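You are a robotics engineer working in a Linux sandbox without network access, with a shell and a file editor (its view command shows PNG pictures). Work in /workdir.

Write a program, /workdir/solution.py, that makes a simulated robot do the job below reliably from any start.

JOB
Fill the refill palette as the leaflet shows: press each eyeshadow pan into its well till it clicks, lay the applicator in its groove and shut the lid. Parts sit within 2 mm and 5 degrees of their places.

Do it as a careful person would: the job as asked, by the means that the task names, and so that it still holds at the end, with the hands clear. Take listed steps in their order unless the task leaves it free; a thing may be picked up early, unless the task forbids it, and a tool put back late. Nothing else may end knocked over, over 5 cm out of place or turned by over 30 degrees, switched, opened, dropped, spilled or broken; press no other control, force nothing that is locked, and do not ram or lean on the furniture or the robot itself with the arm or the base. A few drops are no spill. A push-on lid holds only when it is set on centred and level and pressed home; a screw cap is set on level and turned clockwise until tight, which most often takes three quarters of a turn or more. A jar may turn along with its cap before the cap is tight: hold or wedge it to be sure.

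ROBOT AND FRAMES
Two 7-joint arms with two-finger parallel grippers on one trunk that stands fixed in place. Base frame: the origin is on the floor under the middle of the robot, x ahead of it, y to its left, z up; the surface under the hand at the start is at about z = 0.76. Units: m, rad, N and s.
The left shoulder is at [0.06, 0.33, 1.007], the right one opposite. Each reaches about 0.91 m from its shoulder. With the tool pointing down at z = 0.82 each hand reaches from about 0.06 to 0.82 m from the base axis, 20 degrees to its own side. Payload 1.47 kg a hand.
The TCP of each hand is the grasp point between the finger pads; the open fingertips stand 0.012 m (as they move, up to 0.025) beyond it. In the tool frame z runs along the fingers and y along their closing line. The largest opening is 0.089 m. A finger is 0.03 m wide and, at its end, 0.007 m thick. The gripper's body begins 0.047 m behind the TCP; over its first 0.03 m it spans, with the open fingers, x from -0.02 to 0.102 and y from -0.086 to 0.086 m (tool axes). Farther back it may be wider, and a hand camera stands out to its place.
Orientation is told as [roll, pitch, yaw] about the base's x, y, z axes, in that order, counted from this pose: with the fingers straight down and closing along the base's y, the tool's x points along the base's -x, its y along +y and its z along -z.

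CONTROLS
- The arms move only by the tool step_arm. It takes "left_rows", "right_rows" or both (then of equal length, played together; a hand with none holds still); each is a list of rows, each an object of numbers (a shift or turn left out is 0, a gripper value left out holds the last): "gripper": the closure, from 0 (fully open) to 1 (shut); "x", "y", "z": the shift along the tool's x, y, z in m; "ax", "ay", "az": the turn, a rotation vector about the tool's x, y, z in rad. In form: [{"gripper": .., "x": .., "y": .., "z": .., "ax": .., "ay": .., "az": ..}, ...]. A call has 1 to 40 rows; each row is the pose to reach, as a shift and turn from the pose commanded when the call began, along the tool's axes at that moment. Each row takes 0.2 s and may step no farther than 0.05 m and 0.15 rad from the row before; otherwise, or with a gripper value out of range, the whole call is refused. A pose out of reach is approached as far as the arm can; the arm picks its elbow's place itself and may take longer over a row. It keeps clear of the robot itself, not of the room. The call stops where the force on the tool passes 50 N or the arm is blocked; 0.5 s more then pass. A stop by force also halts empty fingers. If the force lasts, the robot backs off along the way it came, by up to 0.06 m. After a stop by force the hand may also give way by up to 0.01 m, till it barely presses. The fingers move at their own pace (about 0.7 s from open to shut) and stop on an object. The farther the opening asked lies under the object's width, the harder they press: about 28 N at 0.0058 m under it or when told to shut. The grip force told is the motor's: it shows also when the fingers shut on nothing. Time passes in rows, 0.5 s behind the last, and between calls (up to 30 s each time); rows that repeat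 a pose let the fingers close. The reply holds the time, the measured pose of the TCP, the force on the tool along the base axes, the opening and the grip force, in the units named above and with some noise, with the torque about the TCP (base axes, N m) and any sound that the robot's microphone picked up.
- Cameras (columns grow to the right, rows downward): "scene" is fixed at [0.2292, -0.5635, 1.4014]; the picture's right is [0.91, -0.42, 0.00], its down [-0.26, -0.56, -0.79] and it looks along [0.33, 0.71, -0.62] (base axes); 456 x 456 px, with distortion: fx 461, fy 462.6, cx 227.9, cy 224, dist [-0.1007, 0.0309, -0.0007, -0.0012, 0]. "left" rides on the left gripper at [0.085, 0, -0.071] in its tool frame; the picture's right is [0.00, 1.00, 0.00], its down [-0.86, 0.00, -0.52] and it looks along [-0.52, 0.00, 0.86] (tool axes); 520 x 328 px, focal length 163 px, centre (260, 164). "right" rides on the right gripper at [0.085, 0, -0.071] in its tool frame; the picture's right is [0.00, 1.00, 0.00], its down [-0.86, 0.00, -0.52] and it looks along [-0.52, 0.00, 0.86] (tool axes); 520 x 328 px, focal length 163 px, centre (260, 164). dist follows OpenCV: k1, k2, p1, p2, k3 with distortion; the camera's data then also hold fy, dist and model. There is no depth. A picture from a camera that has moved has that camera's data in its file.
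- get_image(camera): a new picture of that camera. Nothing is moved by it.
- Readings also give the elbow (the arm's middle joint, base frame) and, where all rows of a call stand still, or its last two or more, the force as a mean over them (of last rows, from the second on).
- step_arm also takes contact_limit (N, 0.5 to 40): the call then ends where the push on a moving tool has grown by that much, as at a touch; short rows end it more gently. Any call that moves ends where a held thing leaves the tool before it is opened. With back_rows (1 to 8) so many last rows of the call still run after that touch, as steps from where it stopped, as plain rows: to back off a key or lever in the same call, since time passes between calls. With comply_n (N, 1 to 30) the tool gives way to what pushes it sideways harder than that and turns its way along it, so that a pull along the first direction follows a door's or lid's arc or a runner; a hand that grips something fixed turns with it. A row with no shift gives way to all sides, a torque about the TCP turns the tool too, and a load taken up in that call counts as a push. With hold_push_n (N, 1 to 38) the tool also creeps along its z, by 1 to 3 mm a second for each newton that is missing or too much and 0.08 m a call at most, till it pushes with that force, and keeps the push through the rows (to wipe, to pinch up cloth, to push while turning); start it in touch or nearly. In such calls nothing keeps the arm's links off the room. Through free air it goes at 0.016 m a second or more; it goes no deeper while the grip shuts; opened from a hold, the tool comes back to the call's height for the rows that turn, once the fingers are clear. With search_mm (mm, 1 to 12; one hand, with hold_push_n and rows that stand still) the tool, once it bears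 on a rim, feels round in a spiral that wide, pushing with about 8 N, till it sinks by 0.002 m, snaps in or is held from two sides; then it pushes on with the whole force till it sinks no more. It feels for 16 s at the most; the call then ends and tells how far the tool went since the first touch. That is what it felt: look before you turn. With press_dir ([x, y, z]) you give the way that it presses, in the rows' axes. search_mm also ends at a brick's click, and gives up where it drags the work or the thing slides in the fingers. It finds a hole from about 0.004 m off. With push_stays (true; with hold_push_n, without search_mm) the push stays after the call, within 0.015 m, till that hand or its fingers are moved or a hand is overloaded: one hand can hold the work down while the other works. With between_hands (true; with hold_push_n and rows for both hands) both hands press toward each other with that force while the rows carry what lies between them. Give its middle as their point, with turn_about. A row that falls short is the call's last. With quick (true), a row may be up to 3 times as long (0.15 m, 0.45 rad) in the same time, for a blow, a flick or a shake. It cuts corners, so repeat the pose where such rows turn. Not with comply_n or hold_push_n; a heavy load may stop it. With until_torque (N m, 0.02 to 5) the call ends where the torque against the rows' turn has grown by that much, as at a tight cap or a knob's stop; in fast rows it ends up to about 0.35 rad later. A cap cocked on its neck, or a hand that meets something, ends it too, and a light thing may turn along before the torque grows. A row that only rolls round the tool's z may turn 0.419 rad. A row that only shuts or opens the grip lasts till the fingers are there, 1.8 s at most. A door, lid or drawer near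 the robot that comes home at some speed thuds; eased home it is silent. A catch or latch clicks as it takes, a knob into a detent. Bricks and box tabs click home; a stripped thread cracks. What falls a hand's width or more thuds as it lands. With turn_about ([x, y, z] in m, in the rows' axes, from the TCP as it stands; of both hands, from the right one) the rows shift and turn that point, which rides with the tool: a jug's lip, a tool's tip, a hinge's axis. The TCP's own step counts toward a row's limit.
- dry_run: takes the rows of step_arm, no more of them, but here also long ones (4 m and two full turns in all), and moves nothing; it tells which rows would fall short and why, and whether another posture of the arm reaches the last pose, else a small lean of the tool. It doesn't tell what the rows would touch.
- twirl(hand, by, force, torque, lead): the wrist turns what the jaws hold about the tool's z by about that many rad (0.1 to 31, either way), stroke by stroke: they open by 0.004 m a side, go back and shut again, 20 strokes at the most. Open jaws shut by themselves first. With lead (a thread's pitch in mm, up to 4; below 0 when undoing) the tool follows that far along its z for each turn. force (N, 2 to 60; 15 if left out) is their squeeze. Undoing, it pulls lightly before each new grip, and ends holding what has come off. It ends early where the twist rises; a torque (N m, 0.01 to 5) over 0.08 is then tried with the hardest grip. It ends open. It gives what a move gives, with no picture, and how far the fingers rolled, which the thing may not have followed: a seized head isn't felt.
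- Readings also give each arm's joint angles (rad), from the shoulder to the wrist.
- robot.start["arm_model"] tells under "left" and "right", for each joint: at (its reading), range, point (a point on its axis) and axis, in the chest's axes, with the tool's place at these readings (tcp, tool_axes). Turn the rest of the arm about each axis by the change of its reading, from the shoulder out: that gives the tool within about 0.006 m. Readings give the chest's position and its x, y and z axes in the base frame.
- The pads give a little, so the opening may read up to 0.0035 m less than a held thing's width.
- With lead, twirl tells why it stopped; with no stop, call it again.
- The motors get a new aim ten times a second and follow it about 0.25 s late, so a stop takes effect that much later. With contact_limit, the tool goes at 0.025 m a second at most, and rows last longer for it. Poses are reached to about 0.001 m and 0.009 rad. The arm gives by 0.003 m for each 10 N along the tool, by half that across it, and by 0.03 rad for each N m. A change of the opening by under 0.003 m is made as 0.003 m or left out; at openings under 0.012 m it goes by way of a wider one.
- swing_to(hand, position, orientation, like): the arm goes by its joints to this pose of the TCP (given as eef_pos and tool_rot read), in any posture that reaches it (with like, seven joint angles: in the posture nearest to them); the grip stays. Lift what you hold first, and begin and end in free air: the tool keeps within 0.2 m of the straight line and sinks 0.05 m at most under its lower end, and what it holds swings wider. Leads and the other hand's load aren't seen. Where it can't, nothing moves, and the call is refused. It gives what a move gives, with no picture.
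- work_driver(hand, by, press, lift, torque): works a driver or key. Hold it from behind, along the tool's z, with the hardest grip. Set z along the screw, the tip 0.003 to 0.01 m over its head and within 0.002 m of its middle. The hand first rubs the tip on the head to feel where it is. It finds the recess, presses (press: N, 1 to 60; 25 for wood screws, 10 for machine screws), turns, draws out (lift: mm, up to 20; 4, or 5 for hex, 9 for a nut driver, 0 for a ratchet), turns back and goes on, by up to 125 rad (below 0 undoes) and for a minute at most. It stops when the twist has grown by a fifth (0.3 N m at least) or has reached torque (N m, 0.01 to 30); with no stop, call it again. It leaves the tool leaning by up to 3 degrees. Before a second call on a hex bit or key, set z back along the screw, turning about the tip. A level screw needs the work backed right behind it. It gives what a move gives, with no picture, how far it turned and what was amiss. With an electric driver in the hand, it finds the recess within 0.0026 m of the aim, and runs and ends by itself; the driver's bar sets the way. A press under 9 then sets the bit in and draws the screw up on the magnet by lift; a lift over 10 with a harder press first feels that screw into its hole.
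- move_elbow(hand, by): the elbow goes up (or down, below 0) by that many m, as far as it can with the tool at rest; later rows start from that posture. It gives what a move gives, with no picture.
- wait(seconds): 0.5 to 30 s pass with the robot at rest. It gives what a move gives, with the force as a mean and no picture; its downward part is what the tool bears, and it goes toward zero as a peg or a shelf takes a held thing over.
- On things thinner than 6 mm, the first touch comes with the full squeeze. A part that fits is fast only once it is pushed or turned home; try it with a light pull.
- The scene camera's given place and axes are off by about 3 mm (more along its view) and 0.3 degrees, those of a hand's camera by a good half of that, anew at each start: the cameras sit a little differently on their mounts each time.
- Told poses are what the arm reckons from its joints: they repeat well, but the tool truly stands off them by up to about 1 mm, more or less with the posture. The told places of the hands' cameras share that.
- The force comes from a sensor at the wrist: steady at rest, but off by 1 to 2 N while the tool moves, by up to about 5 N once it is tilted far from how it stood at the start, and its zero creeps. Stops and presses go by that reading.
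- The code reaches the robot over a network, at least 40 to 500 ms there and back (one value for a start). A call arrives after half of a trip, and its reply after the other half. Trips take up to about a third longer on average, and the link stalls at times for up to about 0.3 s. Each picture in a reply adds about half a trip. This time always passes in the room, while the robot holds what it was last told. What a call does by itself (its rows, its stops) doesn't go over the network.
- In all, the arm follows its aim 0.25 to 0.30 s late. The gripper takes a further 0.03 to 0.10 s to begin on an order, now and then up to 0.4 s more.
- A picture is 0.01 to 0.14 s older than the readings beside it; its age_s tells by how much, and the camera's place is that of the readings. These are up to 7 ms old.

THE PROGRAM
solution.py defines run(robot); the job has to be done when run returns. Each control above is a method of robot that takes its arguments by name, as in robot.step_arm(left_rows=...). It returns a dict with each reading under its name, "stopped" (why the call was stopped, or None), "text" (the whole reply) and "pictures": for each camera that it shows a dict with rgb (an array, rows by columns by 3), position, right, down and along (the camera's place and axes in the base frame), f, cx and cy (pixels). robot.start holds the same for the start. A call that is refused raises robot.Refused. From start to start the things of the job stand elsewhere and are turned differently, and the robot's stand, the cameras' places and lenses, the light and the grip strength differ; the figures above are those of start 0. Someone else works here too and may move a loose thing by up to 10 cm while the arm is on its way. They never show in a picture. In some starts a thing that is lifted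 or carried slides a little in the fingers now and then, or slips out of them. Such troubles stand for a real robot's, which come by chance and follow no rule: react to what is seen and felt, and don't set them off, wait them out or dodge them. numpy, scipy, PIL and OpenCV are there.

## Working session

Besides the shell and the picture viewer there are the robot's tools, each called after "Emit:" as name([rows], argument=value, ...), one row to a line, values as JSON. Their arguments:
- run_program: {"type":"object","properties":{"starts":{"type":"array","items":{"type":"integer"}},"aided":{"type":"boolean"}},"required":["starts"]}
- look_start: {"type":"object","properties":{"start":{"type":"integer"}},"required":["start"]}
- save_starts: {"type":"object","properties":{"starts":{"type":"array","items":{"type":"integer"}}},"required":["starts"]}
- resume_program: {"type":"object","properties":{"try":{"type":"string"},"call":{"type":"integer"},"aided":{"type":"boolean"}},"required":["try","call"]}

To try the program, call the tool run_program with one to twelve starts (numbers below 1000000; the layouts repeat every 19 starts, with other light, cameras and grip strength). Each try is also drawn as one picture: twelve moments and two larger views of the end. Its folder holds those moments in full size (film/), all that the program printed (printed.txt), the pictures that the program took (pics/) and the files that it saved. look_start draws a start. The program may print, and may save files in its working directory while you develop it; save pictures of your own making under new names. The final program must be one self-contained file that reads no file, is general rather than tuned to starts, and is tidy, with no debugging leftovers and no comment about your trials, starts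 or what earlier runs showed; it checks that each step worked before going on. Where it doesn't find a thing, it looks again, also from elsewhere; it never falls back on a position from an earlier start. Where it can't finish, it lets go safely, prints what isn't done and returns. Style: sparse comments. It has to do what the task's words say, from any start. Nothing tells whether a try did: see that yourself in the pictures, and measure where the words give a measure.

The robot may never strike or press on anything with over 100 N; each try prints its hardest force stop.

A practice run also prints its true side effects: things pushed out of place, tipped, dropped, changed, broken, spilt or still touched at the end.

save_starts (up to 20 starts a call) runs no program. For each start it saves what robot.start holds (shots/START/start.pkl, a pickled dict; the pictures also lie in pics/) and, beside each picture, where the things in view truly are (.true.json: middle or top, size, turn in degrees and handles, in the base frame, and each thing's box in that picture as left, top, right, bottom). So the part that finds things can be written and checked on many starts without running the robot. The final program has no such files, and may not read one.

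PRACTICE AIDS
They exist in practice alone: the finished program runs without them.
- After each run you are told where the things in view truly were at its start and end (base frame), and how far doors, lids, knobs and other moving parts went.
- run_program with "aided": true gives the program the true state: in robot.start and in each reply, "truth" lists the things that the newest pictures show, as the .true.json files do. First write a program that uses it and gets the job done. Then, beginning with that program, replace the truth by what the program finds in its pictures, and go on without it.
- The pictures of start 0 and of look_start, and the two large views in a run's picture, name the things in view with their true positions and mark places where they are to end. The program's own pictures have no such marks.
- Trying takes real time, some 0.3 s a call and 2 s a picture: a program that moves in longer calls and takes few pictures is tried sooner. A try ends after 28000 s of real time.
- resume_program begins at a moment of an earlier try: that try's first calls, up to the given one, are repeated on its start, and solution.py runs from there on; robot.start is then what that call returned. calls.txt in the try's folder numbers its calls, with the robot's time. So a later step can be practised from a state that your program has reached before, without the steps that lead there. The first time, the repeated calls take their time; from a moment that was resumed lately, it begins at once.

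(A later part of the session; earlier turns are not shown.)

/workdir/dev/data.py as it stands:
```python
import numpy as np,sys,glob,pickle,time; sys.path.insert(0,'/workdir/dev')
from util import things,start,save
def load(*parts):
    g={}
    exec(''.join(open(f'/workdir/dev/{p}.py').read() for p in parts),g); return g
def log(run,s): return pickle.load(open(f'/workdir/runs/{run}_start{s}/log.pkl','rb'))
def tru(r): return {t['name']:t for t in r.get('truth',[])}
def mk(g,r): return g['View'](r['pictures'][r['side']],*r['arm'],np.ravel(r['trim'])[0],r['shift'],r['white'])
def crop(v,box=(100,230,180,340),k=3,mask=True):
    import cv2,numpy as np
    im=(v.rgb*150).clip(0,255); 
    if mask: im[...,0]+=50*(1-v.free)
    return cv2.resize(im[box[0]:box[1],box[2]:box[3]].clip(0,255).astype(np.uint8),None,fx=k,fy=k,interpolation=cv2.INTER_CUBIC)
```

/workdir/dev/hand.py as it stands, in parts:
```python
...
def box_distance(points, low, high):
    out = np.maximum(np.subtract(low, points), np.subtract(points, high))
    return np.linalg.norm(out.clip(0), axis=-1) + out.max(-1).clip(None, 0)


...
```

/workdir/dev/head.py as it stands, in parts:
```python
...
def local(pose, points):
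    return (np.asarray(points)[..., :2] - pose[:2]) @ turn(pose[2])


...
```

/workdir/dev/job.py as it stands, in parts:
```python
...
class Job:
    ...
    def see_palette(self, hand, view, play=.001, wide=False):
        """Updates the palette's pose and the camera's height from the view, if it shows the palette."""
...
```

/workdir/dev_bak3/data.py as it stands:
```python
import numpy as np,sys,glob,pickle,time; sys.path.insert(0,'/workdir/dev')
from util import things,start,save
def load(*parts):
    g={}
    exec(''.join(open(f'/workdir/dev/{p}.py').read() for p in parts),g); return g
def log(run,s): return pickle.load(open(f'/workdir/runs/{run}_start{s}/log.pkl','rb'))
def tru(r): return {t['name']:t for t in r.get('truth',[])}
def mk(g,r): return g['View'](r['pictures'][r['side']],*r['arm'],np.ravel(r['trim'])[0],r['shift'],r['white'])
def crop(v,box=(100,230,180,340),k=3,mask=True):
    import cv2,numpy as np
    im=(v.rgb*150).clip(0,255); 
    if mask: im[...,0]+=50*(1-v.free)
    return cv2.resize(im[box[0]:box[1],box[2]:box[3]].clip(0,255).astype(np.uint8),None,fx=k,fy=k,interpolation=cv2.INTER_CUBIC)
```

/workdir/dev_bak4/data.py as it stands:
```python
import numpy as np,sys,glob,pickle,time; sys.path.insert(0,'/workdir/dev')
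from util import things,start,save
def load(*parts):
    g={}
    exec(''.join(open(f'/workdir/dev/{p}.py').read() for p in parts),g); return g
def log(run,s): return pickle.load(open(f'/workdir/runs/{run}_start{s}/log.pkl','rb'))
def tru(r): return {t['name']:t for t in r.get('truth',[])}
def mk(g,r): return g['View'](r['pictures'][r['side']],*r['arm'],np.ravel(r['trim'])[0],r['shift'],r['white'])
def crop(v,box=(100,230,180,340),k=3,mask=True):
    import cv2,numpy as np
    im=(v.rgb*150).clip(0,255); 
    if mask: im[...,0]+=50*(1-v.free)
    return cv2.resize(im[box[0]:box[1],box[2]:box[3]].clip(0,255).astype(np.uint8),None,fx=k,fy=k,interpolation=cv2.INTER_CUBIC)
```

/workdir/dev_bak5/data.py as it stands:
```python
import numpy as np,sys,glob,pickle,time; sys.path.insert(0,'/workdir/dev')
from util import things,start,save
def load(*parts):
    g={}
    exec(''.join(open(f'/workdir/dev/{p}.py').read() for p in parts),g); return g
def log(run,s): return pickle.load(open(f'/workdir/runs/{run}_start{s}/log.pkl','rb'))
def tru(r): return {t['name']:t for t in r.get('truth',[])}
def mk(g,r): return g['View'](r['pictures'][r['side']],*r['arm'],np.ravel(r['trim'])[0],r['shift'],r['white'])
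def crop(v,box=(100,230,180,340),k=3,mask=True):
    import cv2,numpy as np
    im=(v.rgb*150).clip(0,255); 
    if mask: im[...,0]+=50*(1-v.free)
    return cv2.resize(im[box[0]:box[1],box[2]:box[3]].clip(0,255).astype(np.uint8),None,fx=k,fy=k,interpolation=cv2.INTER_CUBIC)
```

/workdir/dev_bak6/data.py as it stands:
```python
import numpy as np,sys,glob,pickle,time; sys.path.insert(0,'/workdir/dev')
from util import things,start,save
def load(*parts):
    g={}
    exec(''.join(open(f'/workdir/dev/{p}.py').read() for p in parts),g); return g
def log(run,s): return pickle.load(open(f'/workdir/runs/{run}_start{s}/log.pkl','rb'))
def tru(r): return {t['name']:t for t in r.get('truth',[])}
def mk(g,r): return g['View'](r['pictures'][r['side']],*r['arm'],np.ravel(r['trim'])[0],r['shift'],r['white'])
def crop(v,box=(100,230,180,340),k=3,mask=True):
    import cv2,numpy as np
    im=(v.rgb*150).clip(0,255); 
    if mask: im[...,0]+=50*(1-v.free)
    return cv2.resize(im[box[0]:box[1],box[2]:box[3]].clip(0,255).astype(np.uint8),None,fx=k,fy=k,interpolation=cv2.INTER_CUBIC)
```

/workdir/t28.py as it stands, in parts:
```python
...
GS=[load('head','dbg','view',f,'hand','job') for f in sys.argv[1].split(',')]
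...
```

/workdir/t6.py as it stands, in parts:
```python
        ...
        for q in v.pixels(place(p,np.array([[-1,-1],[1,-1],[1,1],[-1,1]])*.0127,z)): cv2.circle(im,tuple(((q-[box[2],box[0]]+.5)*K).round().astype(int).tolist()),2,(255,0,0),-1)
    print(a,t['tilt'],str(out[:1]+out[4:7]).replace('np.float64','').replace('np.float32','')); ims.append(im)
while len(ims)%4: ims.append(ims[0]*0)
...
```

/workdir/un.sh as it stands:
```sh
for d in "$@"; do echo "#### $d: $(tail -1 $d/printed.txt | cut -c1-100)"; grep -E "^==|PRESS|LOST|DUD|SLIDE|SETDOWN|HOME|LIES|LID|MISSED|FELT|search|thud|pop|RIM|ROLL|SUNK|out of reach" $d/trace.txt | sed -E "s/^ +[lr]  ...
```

Emit:
run_program(starts=[256,261,289,216,115,280,263,267,244,275])

```text
start 256: the program ran to its end; ended at 792 s after 365 calls; force stops 0; side effects: none; picture: runs/046_start256/film.png
truly, at the start (base frame, m): refill palette middle [0.609, 0.023, 0.765], turned 0.0 degrees; eyeshadow applicator middle [0.619, 0.274, 0.775], turned -105.0 degrees; cream eyeshadow pan middle [0.69, -0.197, 0.77], turned -95.0 degrees; yellow eyeshadow pan middle [0.671, 0.291, 0.77], turned -95.0 degrees; orange eyeshadow pan middle [0.632, -0.218, 0.77], turned -102.0 degrees; red eyeshadow pan middle [0.73, 0.3, 0.77], turned -116.0 degrees; pink eyeshadow pan middle [0.682, -0.251, 0.77], turned -88.0 degrees; green eyeshadow pan middle [0.699, -0.142, 0.77], turned -102.0 degrees; teal eyeshadow pan middle [0.716, 0.247, 0.77], turned -109.0 degrees; blue eyeshadow pan middle [0.642, -0.159, 0.77], turned -109.0 degrees; purple eyeshadow pan middle [0.656, 0.233, 0.77], turned -116.0 degrees; brown eyeshadow pan middle [0.701, 0.194, 0.77], turned -102.0 degrees; right refill tray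 middle [0.643, -0.189, 0.765], turned -99.0 degrees; little powder bowl middle [0.66, 0.51, 0.776], turned -90.0 degrees; whistle middle [0.639, -0.366, 0.769], turned -100.0 degrees; knotted lanyard hank middle [0.668, -0.332, 0.767], turned -98.0 degrees
truly, at the end (base frame, m): refill palette middle [0.56, 0.037, 0.765], turned -3.0 degrees; eyeshadow applicator middle [0.558, -0.005, 0.77], turned 177.0 degrees; cream eyeshadow pan middle [0.488, 0.073, 0.773], turned -93.0 degrees; yellow eyeshadow pan middle [0.525, 0.071, 0.773], turned -3.0 degrees; orange eyeshadow pan middle [0.562, 0.069, 0.773], turned -3.0 degrees; red eyeshadow pan middle [0.599, 0.067, 0.773], turned -93.0 degrees; pink eyeshadow pan middle [0.636, 0.065, 0.773], turned -93.0 degrees; green eyeshadow pan middle [0.486, 0.033, 0.773], turned -93.0 degrees; teal eyeshadow pan middle [0.523, 0.031, 0.773], turned 177.0 degrees; blue eyeshadow pan middle [0.56, 0.029, 0.773], turned -93.0 degrees; purple eyeshadow pan middle [0.597, 0.027, 0.773], turned 177.0 degrees; brown eyeshadow pan middle [0.634, 0.025, 0.773], turned 177.0 degrees; stopwatch lanyard middle [0.624, -0.41, 0.762]; whistle middle [0.639, -0.366, 0.769], turned -100.0 degrees; stopwatch lanyard middle [0.633, -0.339, 0.763]; stopwatch lanyard middle [0.637, -0.343, 0.762]
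truly, parts that move: refill palette lid turns from 0 (shut) to 105 (open) degrees: 105 at the start, -0 to 105 on the way, -0 at the end
All pans and the applicator are in, and the lid is shut.

start 261: the program ran to its end; ended at 477 s after 233 calls; force stops 0; side effects: none; picture: runs/046_start261/film.png
truly, at the start (base frame, m): refill palette middle [0.638, -0.062, 0.765], turned -81.0 degrees; eyeshadow applicator middle [0.588, 0.175, 0.775], turned -84.0 degrees; cream eyeshadow pan middle [0.671, -0.3, 0.77], turned -91.0 degrees; yellow eyeshadow pan middle [0.631, 0.21, 0.77], turned -74.0 degrees; orange eyeshadow pan middle [0.615, -0.326, 0.77], turned -98.0 degrees; red eyeshadow pan middle [0.682, 0.24, 0.77], turned -95.0 degrees; pink eyeshadow pan middle [0.667, -0.355, 0.77], turned -84.0 degrees; green eyeshadow pan middle [0.675, -0.245, 0.77], turned -98.0 degrees; teal eyeshadow pan middle [0.688, 0.186, 0.77], turned -88.0 degrees; blue eyeshadow pan middle [0.619, -0.266, 0.77], turned -105.0 degrees; purple eyeshadow pan middle [0.637, 0.15, 0.77], turned -95.0 degrees; brown eyeshadow pan middle [0.693, 0.131, 0.77], turned -81.0 degrees; right refill tray middle [0.623, -0.296, 0.765], turned -94.0 degrees; little powder bowl middle [0.61, 0.41, 0.776], turned -90.0 degrees; stopwatch lanyard middle [0.583, -0.439, 0.763]; knotted lanyard hank middle [0.618, -0.432, 0.767], turned -98.0 degrees
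truly, at the end (base frame, m): refill palette middle [0.607, -0.052, 0.765], turned -83.0 degrees; eyeshadow applicator middle [0.566, -0.058, 0.77], turned -83.0 degrees; cream eyeshadow pan middle [0.63, 0.025, 0.773], turned 7.0 degrees; yellow eyeshadow pan middle [0.634, -0.012, 0.773], turned -83.0 degrees; orange eyeshadow pan middle [0.639, -0.048, 0.773], turned -83.0 degrees; red eyeshadow pan middle [0.644, -0.085, 0.773], turned -173.0 degrees; pink eyeshadow pan middle [0.648, -0.122, 0.773], turned 7.0 degrees; green eyeshadow pan middle [0.59, 0.02, 0.773], turned -83.0 degrees; teal eyeshadow pan middle [0.595, -0.017, 0.773], turned -173.0 degrees; blue eyeshadow pan middle [0.599, -0.053, 0.773], turned -83.0 degrees; purple eyeshadow pan middle [0.604, -0.09, 0.773], turned 97.0 degrees; brown eyeshadow pan middle [0.609, -0.127, 0.773], turned -83.0 degrees; stopwatch lanyard middle [0.583, -0.439, 0.763]; whistle middle [0.589, -0.466, 0.769], turned -100.0 degrees; little powder bowl middle [0.61, 0.41, 0.776], turned -90.0 degrees; knotted lanyard hank middle [0.618, -0.432, 0.767], turned -98.0 degrees
truly, parts that move: refill palette lid turns from 0 (shut) to 105 (open) degrees: 105 at the start, -0 to 105 on the way, -0 at the end
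All pans and the applicator are in, and the lid is shut.

start 289: the program ran to its end; ended at 571 s after 250 calls; force stops 0; side effects: none; picture: runs/046_start289/film.png
truly, at the start (base frame, m): refill palette middle [0.699, 0.065, 0.765], turned -20.0 degrees; eyeshadow applicator middle [0.654, 0.277, 0.775], turned -88.0 degrees; cream eyeshadow pan middle [0.756, -0.199, 0.77], turned -85.0 degrees; yellow eyeshadow pan middle [0.699, 0.308, 0.77], turned -78.0 degrees; orange eyeshadow pan middle [0.703, -0.23, 0.77], turned -92.0 degrees; red eyeshadow pan middle [0.752, 0.335, 0.77], turned -99.0 degrees; pink eyeshadow pan middle [0.757, -0.254, 0.77], turned -78.0 degrees; green eyeshadow pan middle [0.755, -0.144, 0.77], turned -92.0 degrees; teal eyeshadow pan middle [0.754, 0.28, 0.77], turned -92.0 degrees; blue eyeshadow pan middle [0.701, -0.17, 0.77], turned -99.0 degrees; purple eyeshadow pan middle [0.701, 0.248, 0.77], turned -99.0 degrees; brown eyeshadow pan middle [0.755, 0.225, 0.77], turned -85.0 degrees; stopwatch lanyard middle [0.674, -0.41, 0.762]
truly, at the end (base frame, m): refill palette middle [0.66, 0.083, 0.765], turned -22.0 degrees; eyeshadow applicator middle [0.644, 0.045, 0.77], turned 158.0 degrees; cream eyeshadow pan middle [0.604, 0.14, 0.773], turned -112.0 degrees; yellow eyeshadow pan middle [0.638, 0.127, 0.773], turned -112.0 degrees; orange eyeshadow pan middle [0.672, 0.113, 0.773], turned -112.0 degrees; red eyeshadow pan middle [0.707, 0.099, 0.773], turned -112.0 degrees; pink eyeshadow pan middle [0.741, 0.086, 0.773], turned -112.0 degrees; green eyeshadow pan middle [0.589, 0.103, 0.773], turned -112.0 degrees; teal eyeshadow pan middle [0.623, 0.09, 0.773], turned -112.0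 degrees; blue eyeshadow pan middle [0.657, 0.076, 0.773], turned -112.0 degrees; purple eyeshadow pan middle [0.692, 0.062, 0.773], turned -112.0 degrees; brown eyeshadow pan middle [0.726, 0.048, 0.773], turned -112.0 degrees; stopwatch lanyard middle [0.674, -0.41, 0.762]; whistle middle [0.689, -0.366, 0.769], turned -100.0 degrees; little powder bowl middle [0.71, 0.51, 0.776], turned -90.0 degrees; stopwatch middle [0.722, -0.417, 0.769], turned -94.0 degrees
truly, parts that move: refill palette lid turns from 0 (shut) to 105 (open) degrees: 105 at the start, -0 to 105 on the way, -0 at the end
All pans and the applicator are in, and the lid is shut.

start 216: the program ran to its end; ended at 437 s after 230 calls; force stops 0; side effects: none; picture: runs/046_start216/film.png
truly, at the start (base frame, m): refill palette middle [0.627, -0.078, 0.765], turned 28.0 degrees; eyeshadow applicator middle [0.634, 0.159, 0.775], turned -67.0 degrees; cream eyeshadow pan middle [0.72, -0.296, 0.77], turned -85.0 degrees; yellow eyeshadow pan middle [0.665, 0.204, 0.77], turned -57.0 degrees; orange eyeshadow pan middle [0.667, -0.328, 0.77], turned -92.0 degrees; red eyeshadow pan middle [0.706, 0.248, 0.77], turned -78.0 degrees; pink eyeshadow pan middle [0.722, -0.351, 0.77], turned -78.0 degrees; green eyeshadow pan middle [0.719, -0.241, 0.77], turned -92.0 degrees; teal eyeshadow pan middle [0.727, 0.197, 0.77], turned -71.0 degrees; blue eyeshadow pan middle [0.665, -0.268, 0.77], turned -99.0 degrees; purple eyeshadow pan middle [0.688, 0.149, 0.77], turned -78.0 degrees; brown eyeshadow pan middle [0.748, 0.147, 0.77], turned -64.0 degrees; refill palette lid middle [0.59, -0.007, 0.823], turned to 105.0 degrees (shut 0.0, open 105.0); right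 refill tray middle [0.672, -0.297, 0.765], turned -89.0 degrees; left refill tray middle [0.682, 0.179, 0.765], turned -67.0 degrees; stopwatch lanyard middle [0.633, -0.439, 0.763]
truly, at the end (base frame, m): refill palette middle [0.576, -0.079, 0.765], turned 28.0 degrees; eyeshadow applicator middle [0.596, -0.116, 0.77], turned -152.0 degrees; cream eyeshadow pan middle [0.496, -0.086, 0.773], turned -62.0 degrees; yellow eyeshadow pan middle [0.528, -0.068, 0.773], turned -62.0 degrees; orange eyeshadow pan middle [0.561, -0.051, 0.773], turned -62.0 degrees; red eyeshadow pan middle [0.594, -0.033, 0.773], turned -62.0 degrees; pink eyeshadow pan middle [0.626, -0.016, 0.773], turned -62.0 degrees; green eyeshadow pan middle [0.515, -0.121, 0.773], turned -62.0 degrees; teal eyeshadow pan middle [0.547, -0.104, 0.773], turned -62.0 degrees; blue eyeshadow pan middle [0.58, -0.086, 0.773], turned -62.0 degrees; purple eyeshadow pan middle [0.613, -0.069, 0.773], turned -152.0 degrees; brown eyeshadow pan middle [0.645, -0.051, 0.773], turned -152.0 degrees; stopwatch lanyard middle [0.633, -0.439, 0.763]; stopwatch lanyard middle [0.637, -0.443, 0.762]; stopwatch lanyard middle [0.624, -0.51, 0.762]; whistle middle [0.639, -0.466, 0.769], turned -100.0 degrees
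truly, parts that move: refill palette lid turns from 0 (shut) to 105 (open) degrees: 105 at the start, -0 to 105 on the way, -0 at the end
All pans and the applicator are in, and the lid is shut.

start 115: the program ran to its end; ended at 418 s after 200 calls; force stops 0; side effects: none; picture: runs/046_start115/film.png
truly, at the start (base frame, m): refill palette middle [0.558, 0.039, 0.765], turned 103.0 degrees; eyeshadow applicator middle [0.584, 0.262, 0.775], turned -86.0 degrees; cream eyeshadow pan middle [0.648, -0.189, 0.77], turned -86.0 degrees; yellow eyeshadow pan middle [0.627, 0.296, 0.77], turned -75.0 degrees; orange eyeshadow pan middle [0.594, -0.219, 0.77], turned -93.0 degrees; red eyeshadow pan middle [0.679, 0.325, 0.77], turned -96.0 degrees; pink eyeshadow pan middle [0.648, -0.244, 0.77], turned -79.0 degrees; green eyeshadow pan middle [0.648, -0.134, 0.77], turned -93.0 degrees; teal eyeshadow pan middle [0.683, 0.27, 0.77], turned -89.0 degrees; blue eyeshadow pan middle [0.594, -0.159, 0.77], turned -100.0 degrees; purple eyeshadow pan middle [0.632, 0.236, 0.77], turned -96.0 degrees; brown eyeshadow pan middle [0.688, 0.215, 0.77], turned -82.0 degrees; refill palette lid middle [0.48, 0.021, 0.823], turned to 105.0 degrees (shut 0.0, open 105.0); right refill tray middle [0.6, -0.189, 0.765], turned -90.0 degrees; left refill tray middle [0.636, 0.266, 0.765], turned -86.0 degrees
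truly, at the end (base frame, m): refill palette middle [0.556, 0.031, 0.765], turned 103.0 degrees; eyeshadow applicator middle [0.598, 0.04, 0.77], turned -77.0 degrees; cream eyeshadow pan middle [0.541, -0.048, 0.773], turned 13.0 degrees; yellow eyeshadow pan middle [0.533, -0.012, 0.773], turned -77.0 degrees; orange eyeshadow pan middle [0.525, 0.024, 0.773], turned -77.0 degrees; red eyeshadow pan middle [0.516, 0.06, 0.773], turned -167.0 degrees; pink eyeshadow pan middle [0.508, 0.096, 0.773], turned 13.0 degrees; green eyeshadow pan middle [0.58, -0.039, 0.773], turned -167.0 degrees; teal eyeshadow pan middle [0.572, -0.003, 0.773], turned -77.0 degrees; blue eyeshadow pan middle [0.564, 0.033, 0.773], turned -77.0 degrees; purple eyeshadow pan middle [0.555, 0.069, 0.773], turned -77.0 degrees; brown eyeshadow pan middle [0.547, 0.105, 0.773], turned -77.0 degrees; stopwatch lanyard middle [0.574, -0.41, 0.762]; stopwatch lanyard middle [0.579, -0.402, 0.763]; whistle middle [0.589, -0.366, 0.769], turned -100.0 degrees; stopwatch lanyard middle [0.583, -0.339, 0.763]
truly, parts that move: refill palette lid turns from 0 (shut) to 105 (open) degrees: 105 at the start, -0 to 105 on the way, -0 at the end
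All pans and the applicator are in, and the lid is shut.

start 280: the program ran to its end; ended at 582 s after 247 calls; force stops 0; side effects: none; picture: runs/046_start280/film.png
truly, at the start (base frame, m): refill palette middle [0.638, -0.062, 0.765], turned -81.0 degrees; eyeshadow applicator middle [0.588, 0.175, 0.775], turned -84.0 degrees; cream eyeshadow pan middle [0.671, -0.3, 0.77], turned -91.0 degrees; yellow eyeshadow pan middle [0.631, 0.21, 0.77], turned -74.0 degrees; orange eyeshadow pan middle [0.615, -0.326, 0.77], turned -98.0 degrees; red eyeshadow pan middle [0.682, 0.24, 0.77], turned -95.0 degrees; pink eyeshadow pan middle [0.667, -0.355, 0.77], turned -84.0 degrees; green eyeshadow pan middle [0.675, -0.245, 0.77], turned -98.0 degrees; teal eyeshadow pan middle [0.688, 0.186, 0.77], turned -88.0 degrees; blue eyeshadow pan middle [0.619, -0.266, 0.77], turned -105.0 degrees; purple eyeshadow pan middle [0.637, 0.15, 0.77], turned -95.0 degrees; brown eyeshadow pan middle [0.693, 0.131, 0.77], turned -81.0 degrees; little powder bowl middle [0.61, 0.41, 0.776], turned -90.0 degrees; stopwatch lanyard middle [0.574, -0.51, 0.762]; stopwatch lanyard middle [0.578, -0.502, 0.763]; whistle middle [0.589, -0.466, 0.769], turned -100.0 degrees
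truly, at the end (base frame, m): refill palette middle [0.611, -0.045, 0.765], turned -82.0 degrees; eyeshadow applicator middle [0.569, -0.051, 0.77], turned -82.0 degrees; cream eyeshadow pan middle [0.632, 0.033, 0.773], turned 8.0 degrees; yellow eyeshadow pan middle [0.637, -0.004, 0.773], turned -82.0 degrees; orange eyeshadow pan middle [0.642, -0.041, 0.773], turned -81.0 degrees; red eyeshadow pan middle [0.647, -0.077, 0.773], turned -172.0 degrees; pink eyeshadow pan middle [0.652, -0.114, 0.773], turned 8.0 degrees; green eyeshadow pan middle [0.593, 0.027, 0.773], turned -82.0 degrees; teal eyeshadow pan middle [0.598, -0.009, 0.773], turned -82.0 degrees; blue eyeshadow pan middle [0.603, -0.046, 0.773], turned -82.0 degrees; purple eyeshadow pan middle [0.608, -0.083, 0.773], turned 98.0 degrees; brown eyeshadow pan middle [0.613, -0.119, 0.773], turned -82.0 degrees; stopwatch lanyard middle [0.583, -0.439, 0.763]; stopwatch lanyard middle [0.587, -0.443, 0.762]; whistle middle [0.589, -0.466, 0.769], turned -100.0 degrees; stopwatch lanyard middle [0.574, -0.51, 0.762]
truly, parts that move: refill palette lid turns from 0 (shut) to 105 (open) degrees: 105 at the start, -0 to 105 on the way, -0 at the end
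All pans and the applicator are in, and the lid is shut.

start 263: the program ran to its end; ended at 437 s after 211 calls; force stops 0; side effects: none; picture: runs/046_start263/film.png
truly, at the start (base frame, m): refill palette middle [0.566, -0.022, 0.765], turned -172.0 degrees; eyeshadow applicator middle [0.578, 0.205, 0.775], turned -62.0 degrees; cream eyeshadow pan middle [0.654, -0.232, 0.77], turned -85.0 degrees; yellow eyeshadow pan middle [0.605, 0.253, 0.77], turned -52.0 degrees; orange eyeshadow pan middle [0.6, -0.264, 0.77], turned -92.0 degrees; red eyeshadow pan middle [0.641, 0.301, 0.77], turned -73.0 degrees; pink eyeshadow pan middle [0.655, -0.287, 0.77], turned -78.0 degrees; green eyeshadow pan middle [0.652, -0.177, 0.77], turned -92.0 degrees; teal eyeshadow pan middle [0.667, 0.252, 0.77], turned -66.0 degrees; blue eyeshadow pan middle [0.599, -0.204, 0.77], turned -99.0 degrees; purple eyeshadow pan middle [0.633, 0.2, 0.77], turned -73.0 degrees; brown eyeshadow pan middle [0.692, 0.203, 0.77], turned -59.0 degrees; refill palette lid middle [0.577, -0.101, 0.823], turned to 105.0 degrees (shut 0.0, open 105.0); right refill tray middle [0.606, -0.234, 0.765], turned -89.0 degrees; stopwatch lanyard middle [0.583, -0.389, 0.763]; stopwatch lanyard middle [0.587, -0.393, 0.762]
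truly, at the end (base frame, m): refill palette middle [0.568, -0.021, 0.765], turned -172.0 degrees; eyeshadow applicator middle [0.563, 0.021, 0.77], turned -172.0 degrees; cream eyeshadow pan middle [0.646, -0.043, 0.773], turned -172.0 degrees; yellow eyeshadow pan middle [0.609, -0.048, 0.773], turned -82.0 degrees; orange eyeshadow pan middle [0.573, -0.053, 0.773], turned -82.0 degrees; red eyeshadow pan middle [0.536, -0.058, 0.773], turned -82.0 degrees; pink eyeshadow pan middle [0.499, -0.063, 0.773], turned -82.0 degrees; green eyeshadow pan middle [0.641, -0.003, 0.773], turned 98.0 degrees; teal eyeshadow pan middle [0.604, -0.008, 0.773], turned -82.0 degrees; blue eyeshadow pan middle [0.567, -0.013, 0.773], turned 8.0 degrees; purple eyeshadow pan middle [0.531, -0.018, 0.773], turned -82.0 degrees; brown eyeshadow pan middle [0.494, -0.023, 0.773], turned -82.0 degrees; stopwatch lanyard middle [0.583, -0.389, 0.763]; whistle middle [0.589, -0.416, 0.769], turned -100.0 degrees; stopwatch lanyard middle [0.587, -0.393, 0.762]; little powder bowl middle [0.61, 0.46, 0.776], turned -90.0 degrees
truly, parts that move: refill palette lid turns from 0 (shut) to 105 (open) degrees: 105 at the start, -0 to 105 on the way, -0 at the end
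All pans and the applicator are in, and the lid is shut.

start 267: the program ran to its end; ended at 453 s after 206 calls; force stops 0; side effects: none; picture: runs/046_start267/film.png
truly, at the start (base frame, m): refill palette middle [0.558, 0.039, 0.765], turned 103.0 degrees; eyeshadow applicator middle [0.584, 0.262, 0.775], turned -86.0 degrees; cream eyeshadow pan middle [0.648, -0.189, 0.77], turned -86.0 degrees; yellow eyeshadow pan middle [0.627, 0.296, 0.77], turned -75.0 degrees; orange eyeshadow pan middle [0.594, -0.219, 0.77], turned -93.0 degrees; red eyeshadow pan middle [0.679, 0.325, 0.77], turned -96.0 degrees; pink eyeshadow pan middle [0.648, -0.244, 0.77], turned -79.0 degrees; green eyeshadow pan middle [0.648, -0.134, 0.77], turned -93.0 degrees; teal eyeshadow pan middle [0.683, 0.27, 0.77], turned -89.0 degrees; blue eyeshadow pan middle [0.594, -0.159, 0.77], turned -100.0 degrees; purple eyeshadow pan middle [0.632, 0.236, 0.77], turned -96.0 degrees; brown eyeshadow pan middle [0.688, 0.215, 0.77], turned -82.0 degrees; refill palette lid middle [0.48, 0.021, 0.823], turned to 105.0 degrees (shut 0.0, open 105.0); right refill tray middle [0.6, -0.189, 0.765], turned -90.0 degrees; stopwatch lanyard middle [0.583, -0.339, 0.763]; knotted lanyard hank middle [0.618, -0.332, 0.767], turned -98.0 degrees
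truly, at the end (base frame, m): refill palette middle [0.558, 0.028, 0.765], turned 101.0 degrees; eyeshadow applicator middle [0.599, 0.036, 0.77], turned -79.0 degrees; cream eyeshadow pan middle [0.541, -0.051, 0.773], turned 12.0 degrees; yellow eyeshadow pan middle [0.533, -0.014, 0.773], turned -79.0 degrees; orange eyeshadow pan middle [0.526, 0.022, 0.773], turned -78.0 degrees; red eyeshadow pan middle [0.519, 0.058, 0.773], turned -79.0 degrees; pink eyeshadow pan middle [0.512, 0.095, 0.773], turned 11.0 degrees; green eyeshadow pan middle [0.58, -0.043, 0.773], turned -169.0 degrees; teal eyeshadow pan middle [0.573, -0.006, 0.773], turned -79.0 degrees; blue eyeshadow pan middle [0.565, 0.03, 0.773], turned -79.0 degrees; purple eyeshadow pan middle [0.558, 0.066, 0.773], turned -79.0 degrees; brown eyeshadow pan middle [0.551, 0.102, 0.773], turned -79.0 degrees; stopwatch lanyard middle [0.574, -0.41, 0.762]; stopwatch lanyard middle [0.579, -0.402, 0.763]; whistle middle [0.589, -0.366, 0.769], turned -100.0 degrees; stopwatch lanyard middle [0.583, -0.339, 0.763]
truly, parts that move: refill palette lid turns from 0 (shut) to 105 (open) degrees: 105 at the start, -0 to 105 on the way, -0 at the end
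All pans and the applicator are in, and the lid is shut.

start 244: the program ran to its end; ended at 538 s after 213 calls; force stops 0; side effects: none; picture: runs/046_start244/film.png
truly, at the start (base frame, m): refill palette middle [0.566, -0.022, 0.765], turned -172.0 degrees; eyeshadow applicator middle [0.578, 0.205, 0.775], turned -62.0 degrees; cream eyeshadow pan middle [0.654, -0.232, 0.77], turned -85.0 degrees; yellow eyeshadow pan middle [0.605, 0.253, 0.77], turned -52.0 degrees; orange eyeshadow pan middle [0.6, -0.264, 0.77], turned -92.0 degrees; red eyeshadow pan middle [0.641, 0.301, 0.77], turned -73.0 degrees; pink eyeshadow pan middle [0.655, -0.287, 0.77], turned -78.0 degrees; green eyeshadow pan middle [0.652, -0.177, 0.77], turned -92.0 degrees; teal eyeshadow pan middle [0.667, 0.252, 0.77], turned -66.0 degrees; blue eyeshadow pan middle [0.599, -0.204, 0.77], turned -99.0 degrees; purple eyeshadow pan middle [0.633, 0.2, 0.77], turned -73.0 degrees; brown eyeshadow pan middle [0.692, 0.203, 0.77], turned -59.0 degrees; refill palette lid middle [0.577, -0.101, 0.823], turned to 105.0 degrees (shut 0.0, open 105.0); little powder bowl middle [0.61, 0.46, 0.776], turned -90.0 degrees; right refill tray middle [0.606, -0.234, 0.765], turned -89.0 degrees; knotted lanyard hank middle [0.618, -0.382, 0.767], turned -98.0 degrees
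truly, at the end (base frame, m): refill palette middle [0.574, -0.02, 0.765], turned -172.0 degrees; eyeshadow applicator middle [0.569, 0.021, 0.77], turned -172.0 degrees; cream eyeshadow pan middle [0.652, -0.042, 0.773], turned 98.0 degrees; yellow eyeshadow pan middle [0.615, -0.047, 0.773], turned -82.0 degrees; orange eyeshadow pan middle [0.578, -0.052, 0.773], turned -82.0 degrees; red eyeshadow pan middle [0.542, -0.057, 0.773], turned -82.0 degrees; pink eyeshadow pan middle [0.505, -0.062, 0.773], turned -82.0 degrees; green eyeshadow pan middle [0.646, -0.002, 0.773], turned 98.0 degrees; teal eyeshadow pan middle [0.609, -0.007, 0.773], turned -82.0 degrees; blue eyeshadow pan middle [0.573, -0.012, 0.773], turned 8.0 degrees; purple eyeshadow pan middle [0.536, -0.017, 0.773], turned -82.0 degrees; brown eyeshadow pan middle [0.499, -0.022, 0.773], turned -82.0 degrees; stopwatch lanyard middle [0.574, -0.46, 0.762]; stopwatch lanyard middle [0.578, -0.452, 0.763]; stopwatch lanyard middle [0.583, -0.389, 0.763]; whistle middle [0.589, -0.416, 0.769], turned -100.0 degrees
truly, parts that move: refill palette lid turns from 0 (shut) to 105 (open) degrees: 105 at the start, -0 to 105 on the way, -0 at the end
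All pans and the applicator are in, and the lid is shut.

start 275: the program ran to its end; ended at 478 s after 231 calls; force stops 0; side effects: none; picture: runs/046_start275/film.png
truly, at the start (base frame, m): refill palette middle [0.609, 0.023, 0.765], turned 0.0 degrees; eyeshadow applicator middle [0.619, 0.274, 0.775], turned -105.0 degrees; cream eyeshadow pan middle [0.69, -0.197, 0.77], turned -95.0 degrees; yellow eyeshadow pan middle [0.671, 0.291, 0.77], turned -95.0 degrees; orange eyeshadow pan middle [0.632, -0.218, 0.77], turned -102.0 degrees; red eyeshadow pan middle [0.73, 0.3, 0.77], turned -116.0 degrees; pink eyeshadow pan middle [0.682, -0.251, 0.77], turned -88.0 degrees; green eyeshadow pan middle [0.699, -0.142, 0.77], turned -102.0 degrees; teal eyeshadow pan middle [0.716, 0.247, 0.77], turned -109.0 degrees; blue eyeshadow pan middle [0.642, -0.159, 0.77], turned -109.0 degrees; purple eyeshadow pan middle [0.656, 0.233, 0.77], turned -116.0 degrees; brown eyeshadow pan middle [0.701, 0.194, 0.77], turned -102.0 degrees; refill palette lid middle [0.61, 0.103, 0.823], turned to 105.0 degrees (shut 0.0, open 105.0); left refill tray middle [0.669, 0.26, 0.765], turned -105.0 degrees; right refill tray middle [0.643, -0.189, 0.765], turned -99.0 degrees; stopwatch lanyard middle [0.633, -0.339, 0.763]
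truly, at the end (base frame, m): refill palette middle [0.57, 0.021, 0.765], turned -1.0 degrees; eyeshadow applicator middle [0.57, -0.021, 0.77], turned 179.0 degrees; cream eyeshadow pan middle [0.496, 0.054, 0.773], turned -91.0 degrees; yellow eyeshadow pan middle [0.533, 0.054, 0.773], turned -91.0 degrees; orange eyeshadow pan middle [0.57, 0.053, 0.773], turned -91.0 degrees; red eyeshadow pan middle [0.607, 0.053, 0.773], turned 179.0 degrees; pink eyeshadow pan middle [0.644, 0.053, 0.773], turned -90.0 degrees; green eyeshadow pan middle [0.496, 0.014, 0.772], turned -91.0 degrees; teal eyeshadow pan middle [0.533, 0.014, 0.773], turned 179.0 degrees; blue eyeshadow pan middle [0.57, 0.013, 0.773], turned -91.0 degrees; purple eyeshadow pan middle [0.607, 0.013, 0.773], turned 179.0 degrees; brown eyeshadow pan middle [0.644, 0.013, 0.773], turned 179.0 degrees; stopwatch lanyard middle [0.624, -0.41, 0.762]; whistle middle [0.639, -0.366, 0.769], turned -100.0 degrees; stopwatch lanyard middle [0.633, -0.339, 0.763]; stopwatch lanyard middle [0.637, -0.343, 0.762]
truly, parts that move: refill palette lid turns from 0 (shut) to 105 (open) degrees: 105 at the start, -0 to 105 on the way, -0 at the end
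All pans and the applicator are in, and the lid is shut.
```

```bash
cd /workdir && cp -r dev dev_bak7 && sh un.sh runs/046_* | grep -v "^####" | cut -c1-520; grep -v "^    [lr] t" runs/046_start256/trace.txt | awk '/== cream/,/== yellow/' | cut -c1-130 | sed 's/np.float64//g' | head -30
```

```text
|cr @ r0.1 |ye l-0.1 |or r0.1 |re l-0.0 |pi r0.3 |gr r-0.0 |te l-0.4 |bl r-0.1 |pu l-0.1 |br l0.2 |ap LIES 0.3 -0.7 SUNK 774.3 |li 0.7835 ['click']
|cr SLIDE [-50. 0.] r0.3 |ye l-0.0 |or r0.2 |re l0.0 |pi r-0.0 |gr r-0.1 |te l0.2 |bl r0.1 |pu l-0.0 |br l0.1 SLIDE [10.6 -0.1] |ap LIES -0.2 -0.3 SUNK 774.0 |li 0.7831 ['click']
|cr @ r-0.4 |ye l-0.2 |or @ r-0.3 |re l-0.4 |pi r0.1 |gr @ r-0.2 |te l0.2 |bl r-0.1 |pu l-0.1 |br l0.2 |ap LIES -1.5 0.9 LIES -0.5 0.9 SUNK 773.9 |li 0.7834 ['click']
|cr SLIDE [-50. 0.] r-0.4 |ye @ l-0.1 [] FELT 779.9 MISSED -5.7 -0.55 FELT 780.2 MISSED -5.4 -0.55 FELT 780.0 MISSED 2.6 0.0 FELT 780.2 MISSED -6.2 -0.55 FELT 780.1 SETDOWN 773.2 False False FELT 763.8 DUD s22 FELT 772.7 RIM 0.2 l0.1 |or @ r0.7 [] FELT 780.1 MISSED 1.7 0.0 FELT 780.4 MISSED 2.2 0.0 FELT 779.9 SETDOWN 771.7 False False FELT 772.6 RIM 0.19 l0.2 |re l0.2 |pi r-0.1 |gr r-0.9 |te l-0.0 |bl r0.2 |pu l-0.2 |br l-0.1 SLIDE [24.6 0.4] |ap LIES -0.0 -0.6 SUNK 774.2 |li 0.7835 ['click']
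|cr SLIDE [-60. 0.] r-0.1 |ye l-0.1 |or r-0.1 |re l0.0 |pi r0.0 |gr r-0.2 |te s33 FELT 776.9 RIM 0.13 l-0.3 |bl r-0.2 |pu l-0.1 |br l0.0 SLIDE [35.5 -0. ] |ap LIES 0.2 2.0 SUNK 774.3 |li 0.7834 ['click']
|cr @ r-0.0 |ye l0.3 |or FELT 776.9 RIM -0.17 r-0.4 |re l-0.2 |pi r-0.0 |gr r-0.6 |te l-0.1 |bl r2.1 |pu l-0.1 |br l-0.3 |ap LIES -0.3 0.2 SUNK 774.8 |li 0.7840 ['click']
|cr @ r-0.6 |ye l-0.1 |or @ r-0.3 |re l0.1 |pi @ r-1.2 |gr r-0.3 |te l0.1 |bl r-0.2 |pu l-0.5 |br @ l-0.3 |ap LIES -0.0 -1.1 SUNK 775.0 |li 0.7843 ['click']
|cr SLIDE [-50. 0.] r-0.3 |ye l-0.5 |or r0.4 |re l-0.6 |pi r0.1 |gr r-0.4 [] |te l0.1 |bl r0.1 |pu l-0.1 |br l-0.2 SLIDE [25. 0.1] |ap LIES 0.5 -0.2 SUNK 773.6 |li 0.7828 ['click']
|cr SLIDE [-70. 0.] r-0.0 |ye l-0.1 |or @ r-0.5 |re MISSED 6.0 0.0 DUD s22 FELT 776.9 RIM 0.12 l-0.4 |pi r0.1 |gr r0.1 |te l0.1 |bl r-0.2 |pu l-0.6 |br l-0.1 SLIDE [45.6 0.2] |ap LIES 0.2 0.8 SUNK 774.4 |li 0.7834 ['click']
|cr SLIDE [-160. 0.] r-0.1 |ye FELT 776.9 RIM 0.1 l0.1 |or @ r-0.0 |re l0.1 |pi r0.1 |gr s30 s31 s32 FELT 776.5 RIM -0.14 r0.1 |te l0.1 |bl r-0.2 |pu @ l-1.1 |br @ l0.2 SLIDE [135. -0.5] |ap LIES -0.5 0.5 SUNK 774.2 |li 0.7834 ['click']
== cream
SLIDE [-50.   0.]
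  look 6 hover side -0.3
  found palette [608.3  22.1  -0.5] err None 623 562 0.92 0.6
  look 7 slid side -0.2
  found palette [558.6  21.3  -0.8] err None 618 517 0.9 0.6
  look 8 above cream side -0.5
  found cream [ 692.9 -192.7   83. ] err None 0.38
  look 9 gripped cream side -0.4
  HELD cream [ 0.8 -0.  -4.8]
  ROUTE 0.8 0
  look 10 hover side 0.2
  found palette [560.2  24.8  -0.6] err None 713 632 0.9 -1.4
  touch 4.2 [ 0.5 -0.3  4.2]
  PRESS cream right -0.4 ['snap']
  look 11 seated cream side 0.8
  found palette [559.8  24.2  -0.3] err None 786 661 0.9 -1.5
== yellow
```

```bash
cd /workdir && awk '/== yellow/,/== orange/' runs/046_start256/trace.txt | sed 's/np.float64//g; s/stopped in row \([0-9]*\) ([a-z]* hand): the force on the tool changed by as much as was asked.*/STOP\1/; s/ j\[[^]]*\][-0-9.]*//; s/err None//' | cut -c1-330 | sed -n 10,42p; awk '/== orange/,/== red/' runs/046_start256/trace.txt | sed 's/np.float64//g; s/stopped in row \([0-9]*\) ([a-z]* hand): the force on the tool changed by as much as was asked.*/STOP\1/; s/ j\[[^]]*\][-0-9.]*//; s/err None//' | cut -c1-330 | sed -n 12,30p; echo; awk '/== green/,/== teal/' runs/046_start261/trace.txt | sed 's/np.float64//g; s/stopped in row \([0-9]*\) ([a-z]* hand): the force on the tool changed by as much as was asked.*/STOP\1/; s/ j\[[^]]*\][-0-9.]*//; s/err None//' | cut -c1-230 | tail -13
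```

```text
  look 13 gripped yellow side -0.2
  HELD yellow [-0.1  0.  -6.2]
  ROUTE 0.83 2
    l t130.3 n34 [523.   57.3 830.3] y-270.2 l-0.0 f[0. 0. 0.] w28.1  
    l t131.5 n3 [522.6  56.5 794.6] y-270.3 l-0.0 f[0.  0.  0.3] w28.1  
  look 14 hover side -0.2
  found palette [559.1  20.8  -0.2]  744 627 0.89 -0.2
    l t133.8 n6 [521.7  52.6 784.4] y-270.3 l-0.0 f[0.1 0.3 0.1] w28.1  
    l t135.4 n5 [522.9  52.9 776.5] y-270.3 l0.1 f[ 0.   0.4 -0.1] w28.1 {'contact_limit': 3} STOP5
  touch 3.7 [0.2 0.7 3.7]
    l t137.5 n16 [522.6  53.  775.7] y-270.2 l0.1 f[-0.5  0.6 -0.1] w28.1 {'contact_limit': 20} STOP8
    l t149.0 n9 [520.2  61.2 773.5] y-272.0 l-0.4 f[-7.9 -5.2 12.2] w28.1 {'hold_push_n': 24, 'search_mm': 4, 'press_dir': [0.0019999986666669324, 0.008999860500741074, 0.9999575003550405]} the left tool went since the first touch: [-0.0027, 0.0094, -0.0001]
    l t151.8 n16 [520.8  61.8 772.7] y-272.0 l-0.2 f[-4.4  2.9  6. ] w28.1 {'contact_limit': 27} STOP11
  PRESS yellow left -0.1 []
    l t154.1 n3 [520.9  61.8 773.1] y-272.0 l-0.2 f[0.1 0.3 0.7] w31.9  
    l t155.5 n4 [521.4  61.4 798.6] y-272.0 l-0.2 f[0.1 0.6 0.2] w31.9  
    l t162.0 n29 [482.4  17.1 830.9] y-130.2 l-14.4 f[0.5 0.6 0.1] w49.9  
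  look 15 over yellow side -0.2
  found yellow [518.8  62.8   0. ]  OVER [(1.12), (0.89), (0.38)]
    l t166.0 n15 [519.4  62.9 819.3] y-90.0 l-31.4 f[ 0.7  0.1 -0.3] w0.0  
    l t168.7 n16 [518.7  62.7 787.3] y-90.0 l-31.4 f[0.2 0.1 1. ] w0.0 {'contact_limit': 3} STOP11
  FELT it 779.9
    l t170.0 n3 [519.7  62.4 797.5] y-90.0 l-31.4 f[ 0.4 -0.1 -0.4] w0.0  
    l t171.1 n2 [518.3  63.4 804.9] y-89.9 l-31.1 f[ 0.6 -0.2 -0.4] w45.6  
    l t172.2 n2 [518.6  62.8 794.5] y-89.9 l-31.9 f[ 0.9 -0.4 -0.1] w45.6  
    l t173.7 n6 [518.7  62.4 785.7] y-90.0 l-31.8 f[0.2 0.1 0.8] w45.6 {'contact_limit': 3} STOP5
  MISSED yellow -5.7 -0.55
    l t175.0 n3 [518.7  62.6 799.9] y-90.0 l-31.7 f[ 0.6 -0.1 -0.2] w45.6  
    l t178.8 n16 [481.   17.2 829.6] y-130.0 l-14.5 f[0.5 0.8 0.2] w49.6  
  look 16 over yellow side -0.2
  found yellow [519.8  62.3   0. ]  OVER [(1.11), (0.9), (0.37)]
    l t183.0 n16 [520.1  63.1 820. ] y-90.1 l-31.6 f[ 0.7  0.1 -0.2] w0.0  
    l t185.7 n16 [520.4  62.5 787.6] y-90.2 l-31.9 f[ 0.4 -0.3  1.1] w0.0 {'contact_limit': 3} STOP11
    r t363.2 n20 [556.3  60.8 794. ] y-271.9 l-0.1 f[-0.2 -0.4  0.1] w28.1  
  look 30 hover side 0.9
  found palette [556.5  32.3  -1.9]  726 575 0.87 -1.3
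    r t365.3 n5 [557.2  64.8 783.8] y-271.9 l-0.0 f[-0.2 -0.1  0.4] w28.1  
    r t366.8 n5 [559.4  64.8 778.7] y-272.0 l0.5 f[-0.7 -0.7  1.4] w28.1 {'contact_limit': 3} STOP5
  touch 5.8 [0.6 1.9 5.8]
    r t369.4 n16 [558.9  65.2 778.3] y-272.3 l0.9 f[-0.6 -1.1  1.9] w28.1 {'contact_limit': 20} STOP10
    r t386.0 n9 [548.7  71.  775.5] y-272.0 l0.5 f[-0.2 -4.4  8.2] w28.3 {'hold_push_n': 24, 'search_mm': 4, 'press_dir': [0.01599931734207142, 0.001999742672298882, 0.9998700029873046]} the right tool went since the first touch: [-0.0095, 0.006, -0.0025]
    r t389.2 n16 [548.8  71.6 773.6] y-272.2 l1.0 f[-1.  -2.2  2.5] w28.8 {'contact_limit': 27} STOP13
  PRESS orange right 0.7 []
    r t390.6 n3 [548.1  73.1 773.9] y-271.9 l0.3 f[0.6 0.  1.5] w32.4  
    r t392.1 n4 [547.7  73.4 800.2] y-271.9 l0.4 f[-0.3  0.   0.5] w32.9  
    r t396.5 n19 [ 380.7 -420.2  950.6] y-308.3 l-0.0 f[-0.2 -0.1  0.3] w32.9  
    l t400.3 n16 [512.1  25.4 829.6] y-127.7 l-14.3 f[0.4 0.7 0.3] w49.9  
  look 31 over orange side 0.0
  found orange [545.3  69.6   0. ]  OVER [(1.12), (0.87), (0.37)]
    l t404.5 n16 [380.5 419.2 949.8] y-51.7 l0.1 f[0.  0.2 0.3] w49.9  
    l t406.1 n0 [380.7 418.7 949.6] y-51.6 l-0.0 f[0.3 0.3 0.1] w49.9 STRAIGHTEN 
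    l t411.4 n23 [502.4 159.2 920.3] y-214.0 l-0.0 f[0.  0.2 0.3] w0.0  

    r t245.8 n25 [553.8  13.8 796.5] y8.2 l-0.3 f[0.  0.8 0.3] w28.0  
  look 30 hover side 1.0
  found palette [572.8 -58.9 278.1]  643 496 0.92 -0.8
    r t248.1 n6 [554.8  13.3 783.8] y8.2 l-0.0 f[0.2 0.5 0.5] w28.0  
    r t249.8 n5 [554.8  13.3 774.2] y8.2 l-0.0 f[0.1 0.6 0.4] w28.0 {'contact_limit': 3} STOP5
  touch 1.0 [0.2 0.1 1. ]
    r t252.2 n16 [554.8  13.8 773. ] y8.2 l0.3 f[0.  0.7 0.9] w28.0 {'contact_limit': 20} heard: snap | STOP9
  PRESS green right -0.2 ['snap']
    r t253.7 n3 [554.8  13.7 773. ] y8.2 l-0.1 f[0.3 0.7 0.3] w32.0  
    r t255.2 n4 [554.4  13.5 801.1] y8.1 l-0.1 f[0.  0.7 0.2] w32.0  
  look 31 seated green side 1.0
  found palette [572.7 -58.5 278.1]  730 520 0.93 -0.9
== teal
```

```bash
cd /workdir && awk '/== green/,/== teal/' runs/046_start275/trace.txt | sed 's/np.float64//g; s/stopped in row \([0-9]*\) ([a-z]* hand): the force on the tool changed by as much as was asked.*/STOP\1/; s/ j\[[^]]*\][-0-9.]*//; s/err None//' | cut -c1-230 | tail -11; cat > t31.py <<'E'
import sys; sys.argv[1:]=['find']
from t28 import *
G=GS[0]; g=types.SimpleNamespace(**G); np.set_printoptions(precision=1,suppress=True)
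n=0
for d in sorted(glob.glob('runs/036_*')+glob.glob('runs/046_start256')+glob.glob('runs/03[345]_*')):
    try: L=pickle.load(open(d+'/log.pkl','rb'))
    except Exception: continue
    T={}; out=[]
    for k,(tag,r) in enumerate(L):
        T.update(tru(r))
        if not tag.startswith('over'): continue
        p,R,w=r['arm']; cam=np.array(r['pictures'][r['side']]['position'])
        if g.box_distance(g.local(r['pal'],cam),-g.PALETTE,g.PALETTE)>.01: continue
        j=g.Job.__new__(g.Job); j.palette,j.filled=r['pal'],r['filled']; h=types.SimpleNamespace(lift=np.ravel(r['trim'])[0])
        ok=j.see_palette(h,mk(G,r)); t=T.get('refill palette')
        ref=np.array(t['centre'][:2]) if t else r['pal'][:2]
        out.append('%d:%s%s%.1f'%(k,'' if ok else 'X',(j.palette[:2]-ref)*1000,(h.lift-np.ravel(r['trim'])[0])*1000))
    print(d,' '.join(out[:12]))
E
python t31.py
```

```text
    r t268.2 n5 [476.5  12.5 783.7] y-270.3 l-0.1 f[ 0.  -0.2 -0.1] w27.9  
    r t269.9 n5 [477.3  13.3 776.1] y-270.3 l-0.1 f[-0.5 -0.8  0.3] w27.9 {'contact_limit': 3} STOP5
  touch 3.4 [0.3 0.6 3.4]
    r t271.9 n16 [477.   12.8 772.3] y-270.3 l-0.0 f[-0.5 -0.3  0.5] w27.9 {'contact_limit': 20} STOP6
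    r t274.6 n16 [476.9  12.7 772.3] y-270.3 l-0.0 f[-0.6 -0.9  1.3] w27.9 {'contact_limit': 27} STOP10
  PRESS green right -0.4 []
    r t275.9 n3 [476.2  13.3 772.3] y-270.3 l-0.0 f[-0.1 -0.2 -0.3] w30.8  heard: snap
    r t277.5 n4 [476.3  13.2 800.8] y-270.3 l0.1 f[-0.1 -0.1 -0.3] w30.8  
  look 33 seated green side -0.5
  found palette [550.7  21.2  -0.3]  754 562 1.0 -0.4
== teal
runs/033_start4012 6:[ 2.3 -1.8]-0.0 8:[ 2.3 -1.5]-0.2 10:[ 2.1 -1.6]-0.7 12:[ 2.3 -1.6]-0.1 14:[ 2.4 -1.5]-0.6 16:[ 2.1 -1.3]-0.5 18:[ 2.1 -1.3]-0.6
runs/034_start4012 6:[ 2.2 -1.3]0.1
runs/035_start4012 6:[ 2.  -1.2]-0.1
runs/036_start101 23:[ 0.5 -1.5]-0.1 45:[0.7 2.3]0.4 94:[ 0.8 -0.7]-0.7
runs/036_start102 11:[-1.4  0.7]1.2 49:[-0.7  0.7]0.9 59:[-0.8  0.7]0.9 81:[-1.3  1. ]0.8 92:[-1.9  1.1]0.9 103:[-1.9  1.4]0.7 114:[-1.7  1.4]0.3 125:[-1.9  2.7]0.4
runs/036_start103 71:[-0.6 -2. ]0.2 120:[-0.8 -1.1]0.3
runs/036_start104 11:[ 0.6 -0.6]0.2 44:[ 0.7 -1. ]-0.3 75:[ 0.8 -1.7]0.8 123:[ 0.2 -0.2]0.0
runs/046_start256 15:[-3.5  7.5]0.3 16:[-3.5  7.7]0.4 17:[-3.5  7.5]0.4 18:[-3.5  7.7]0.3 19:[-3.7  7.5]0.1 31:[-11.8   4.9]0.3 32:[-11.7   4.8]0.2 33:[-11.6   4.8]0.1
```

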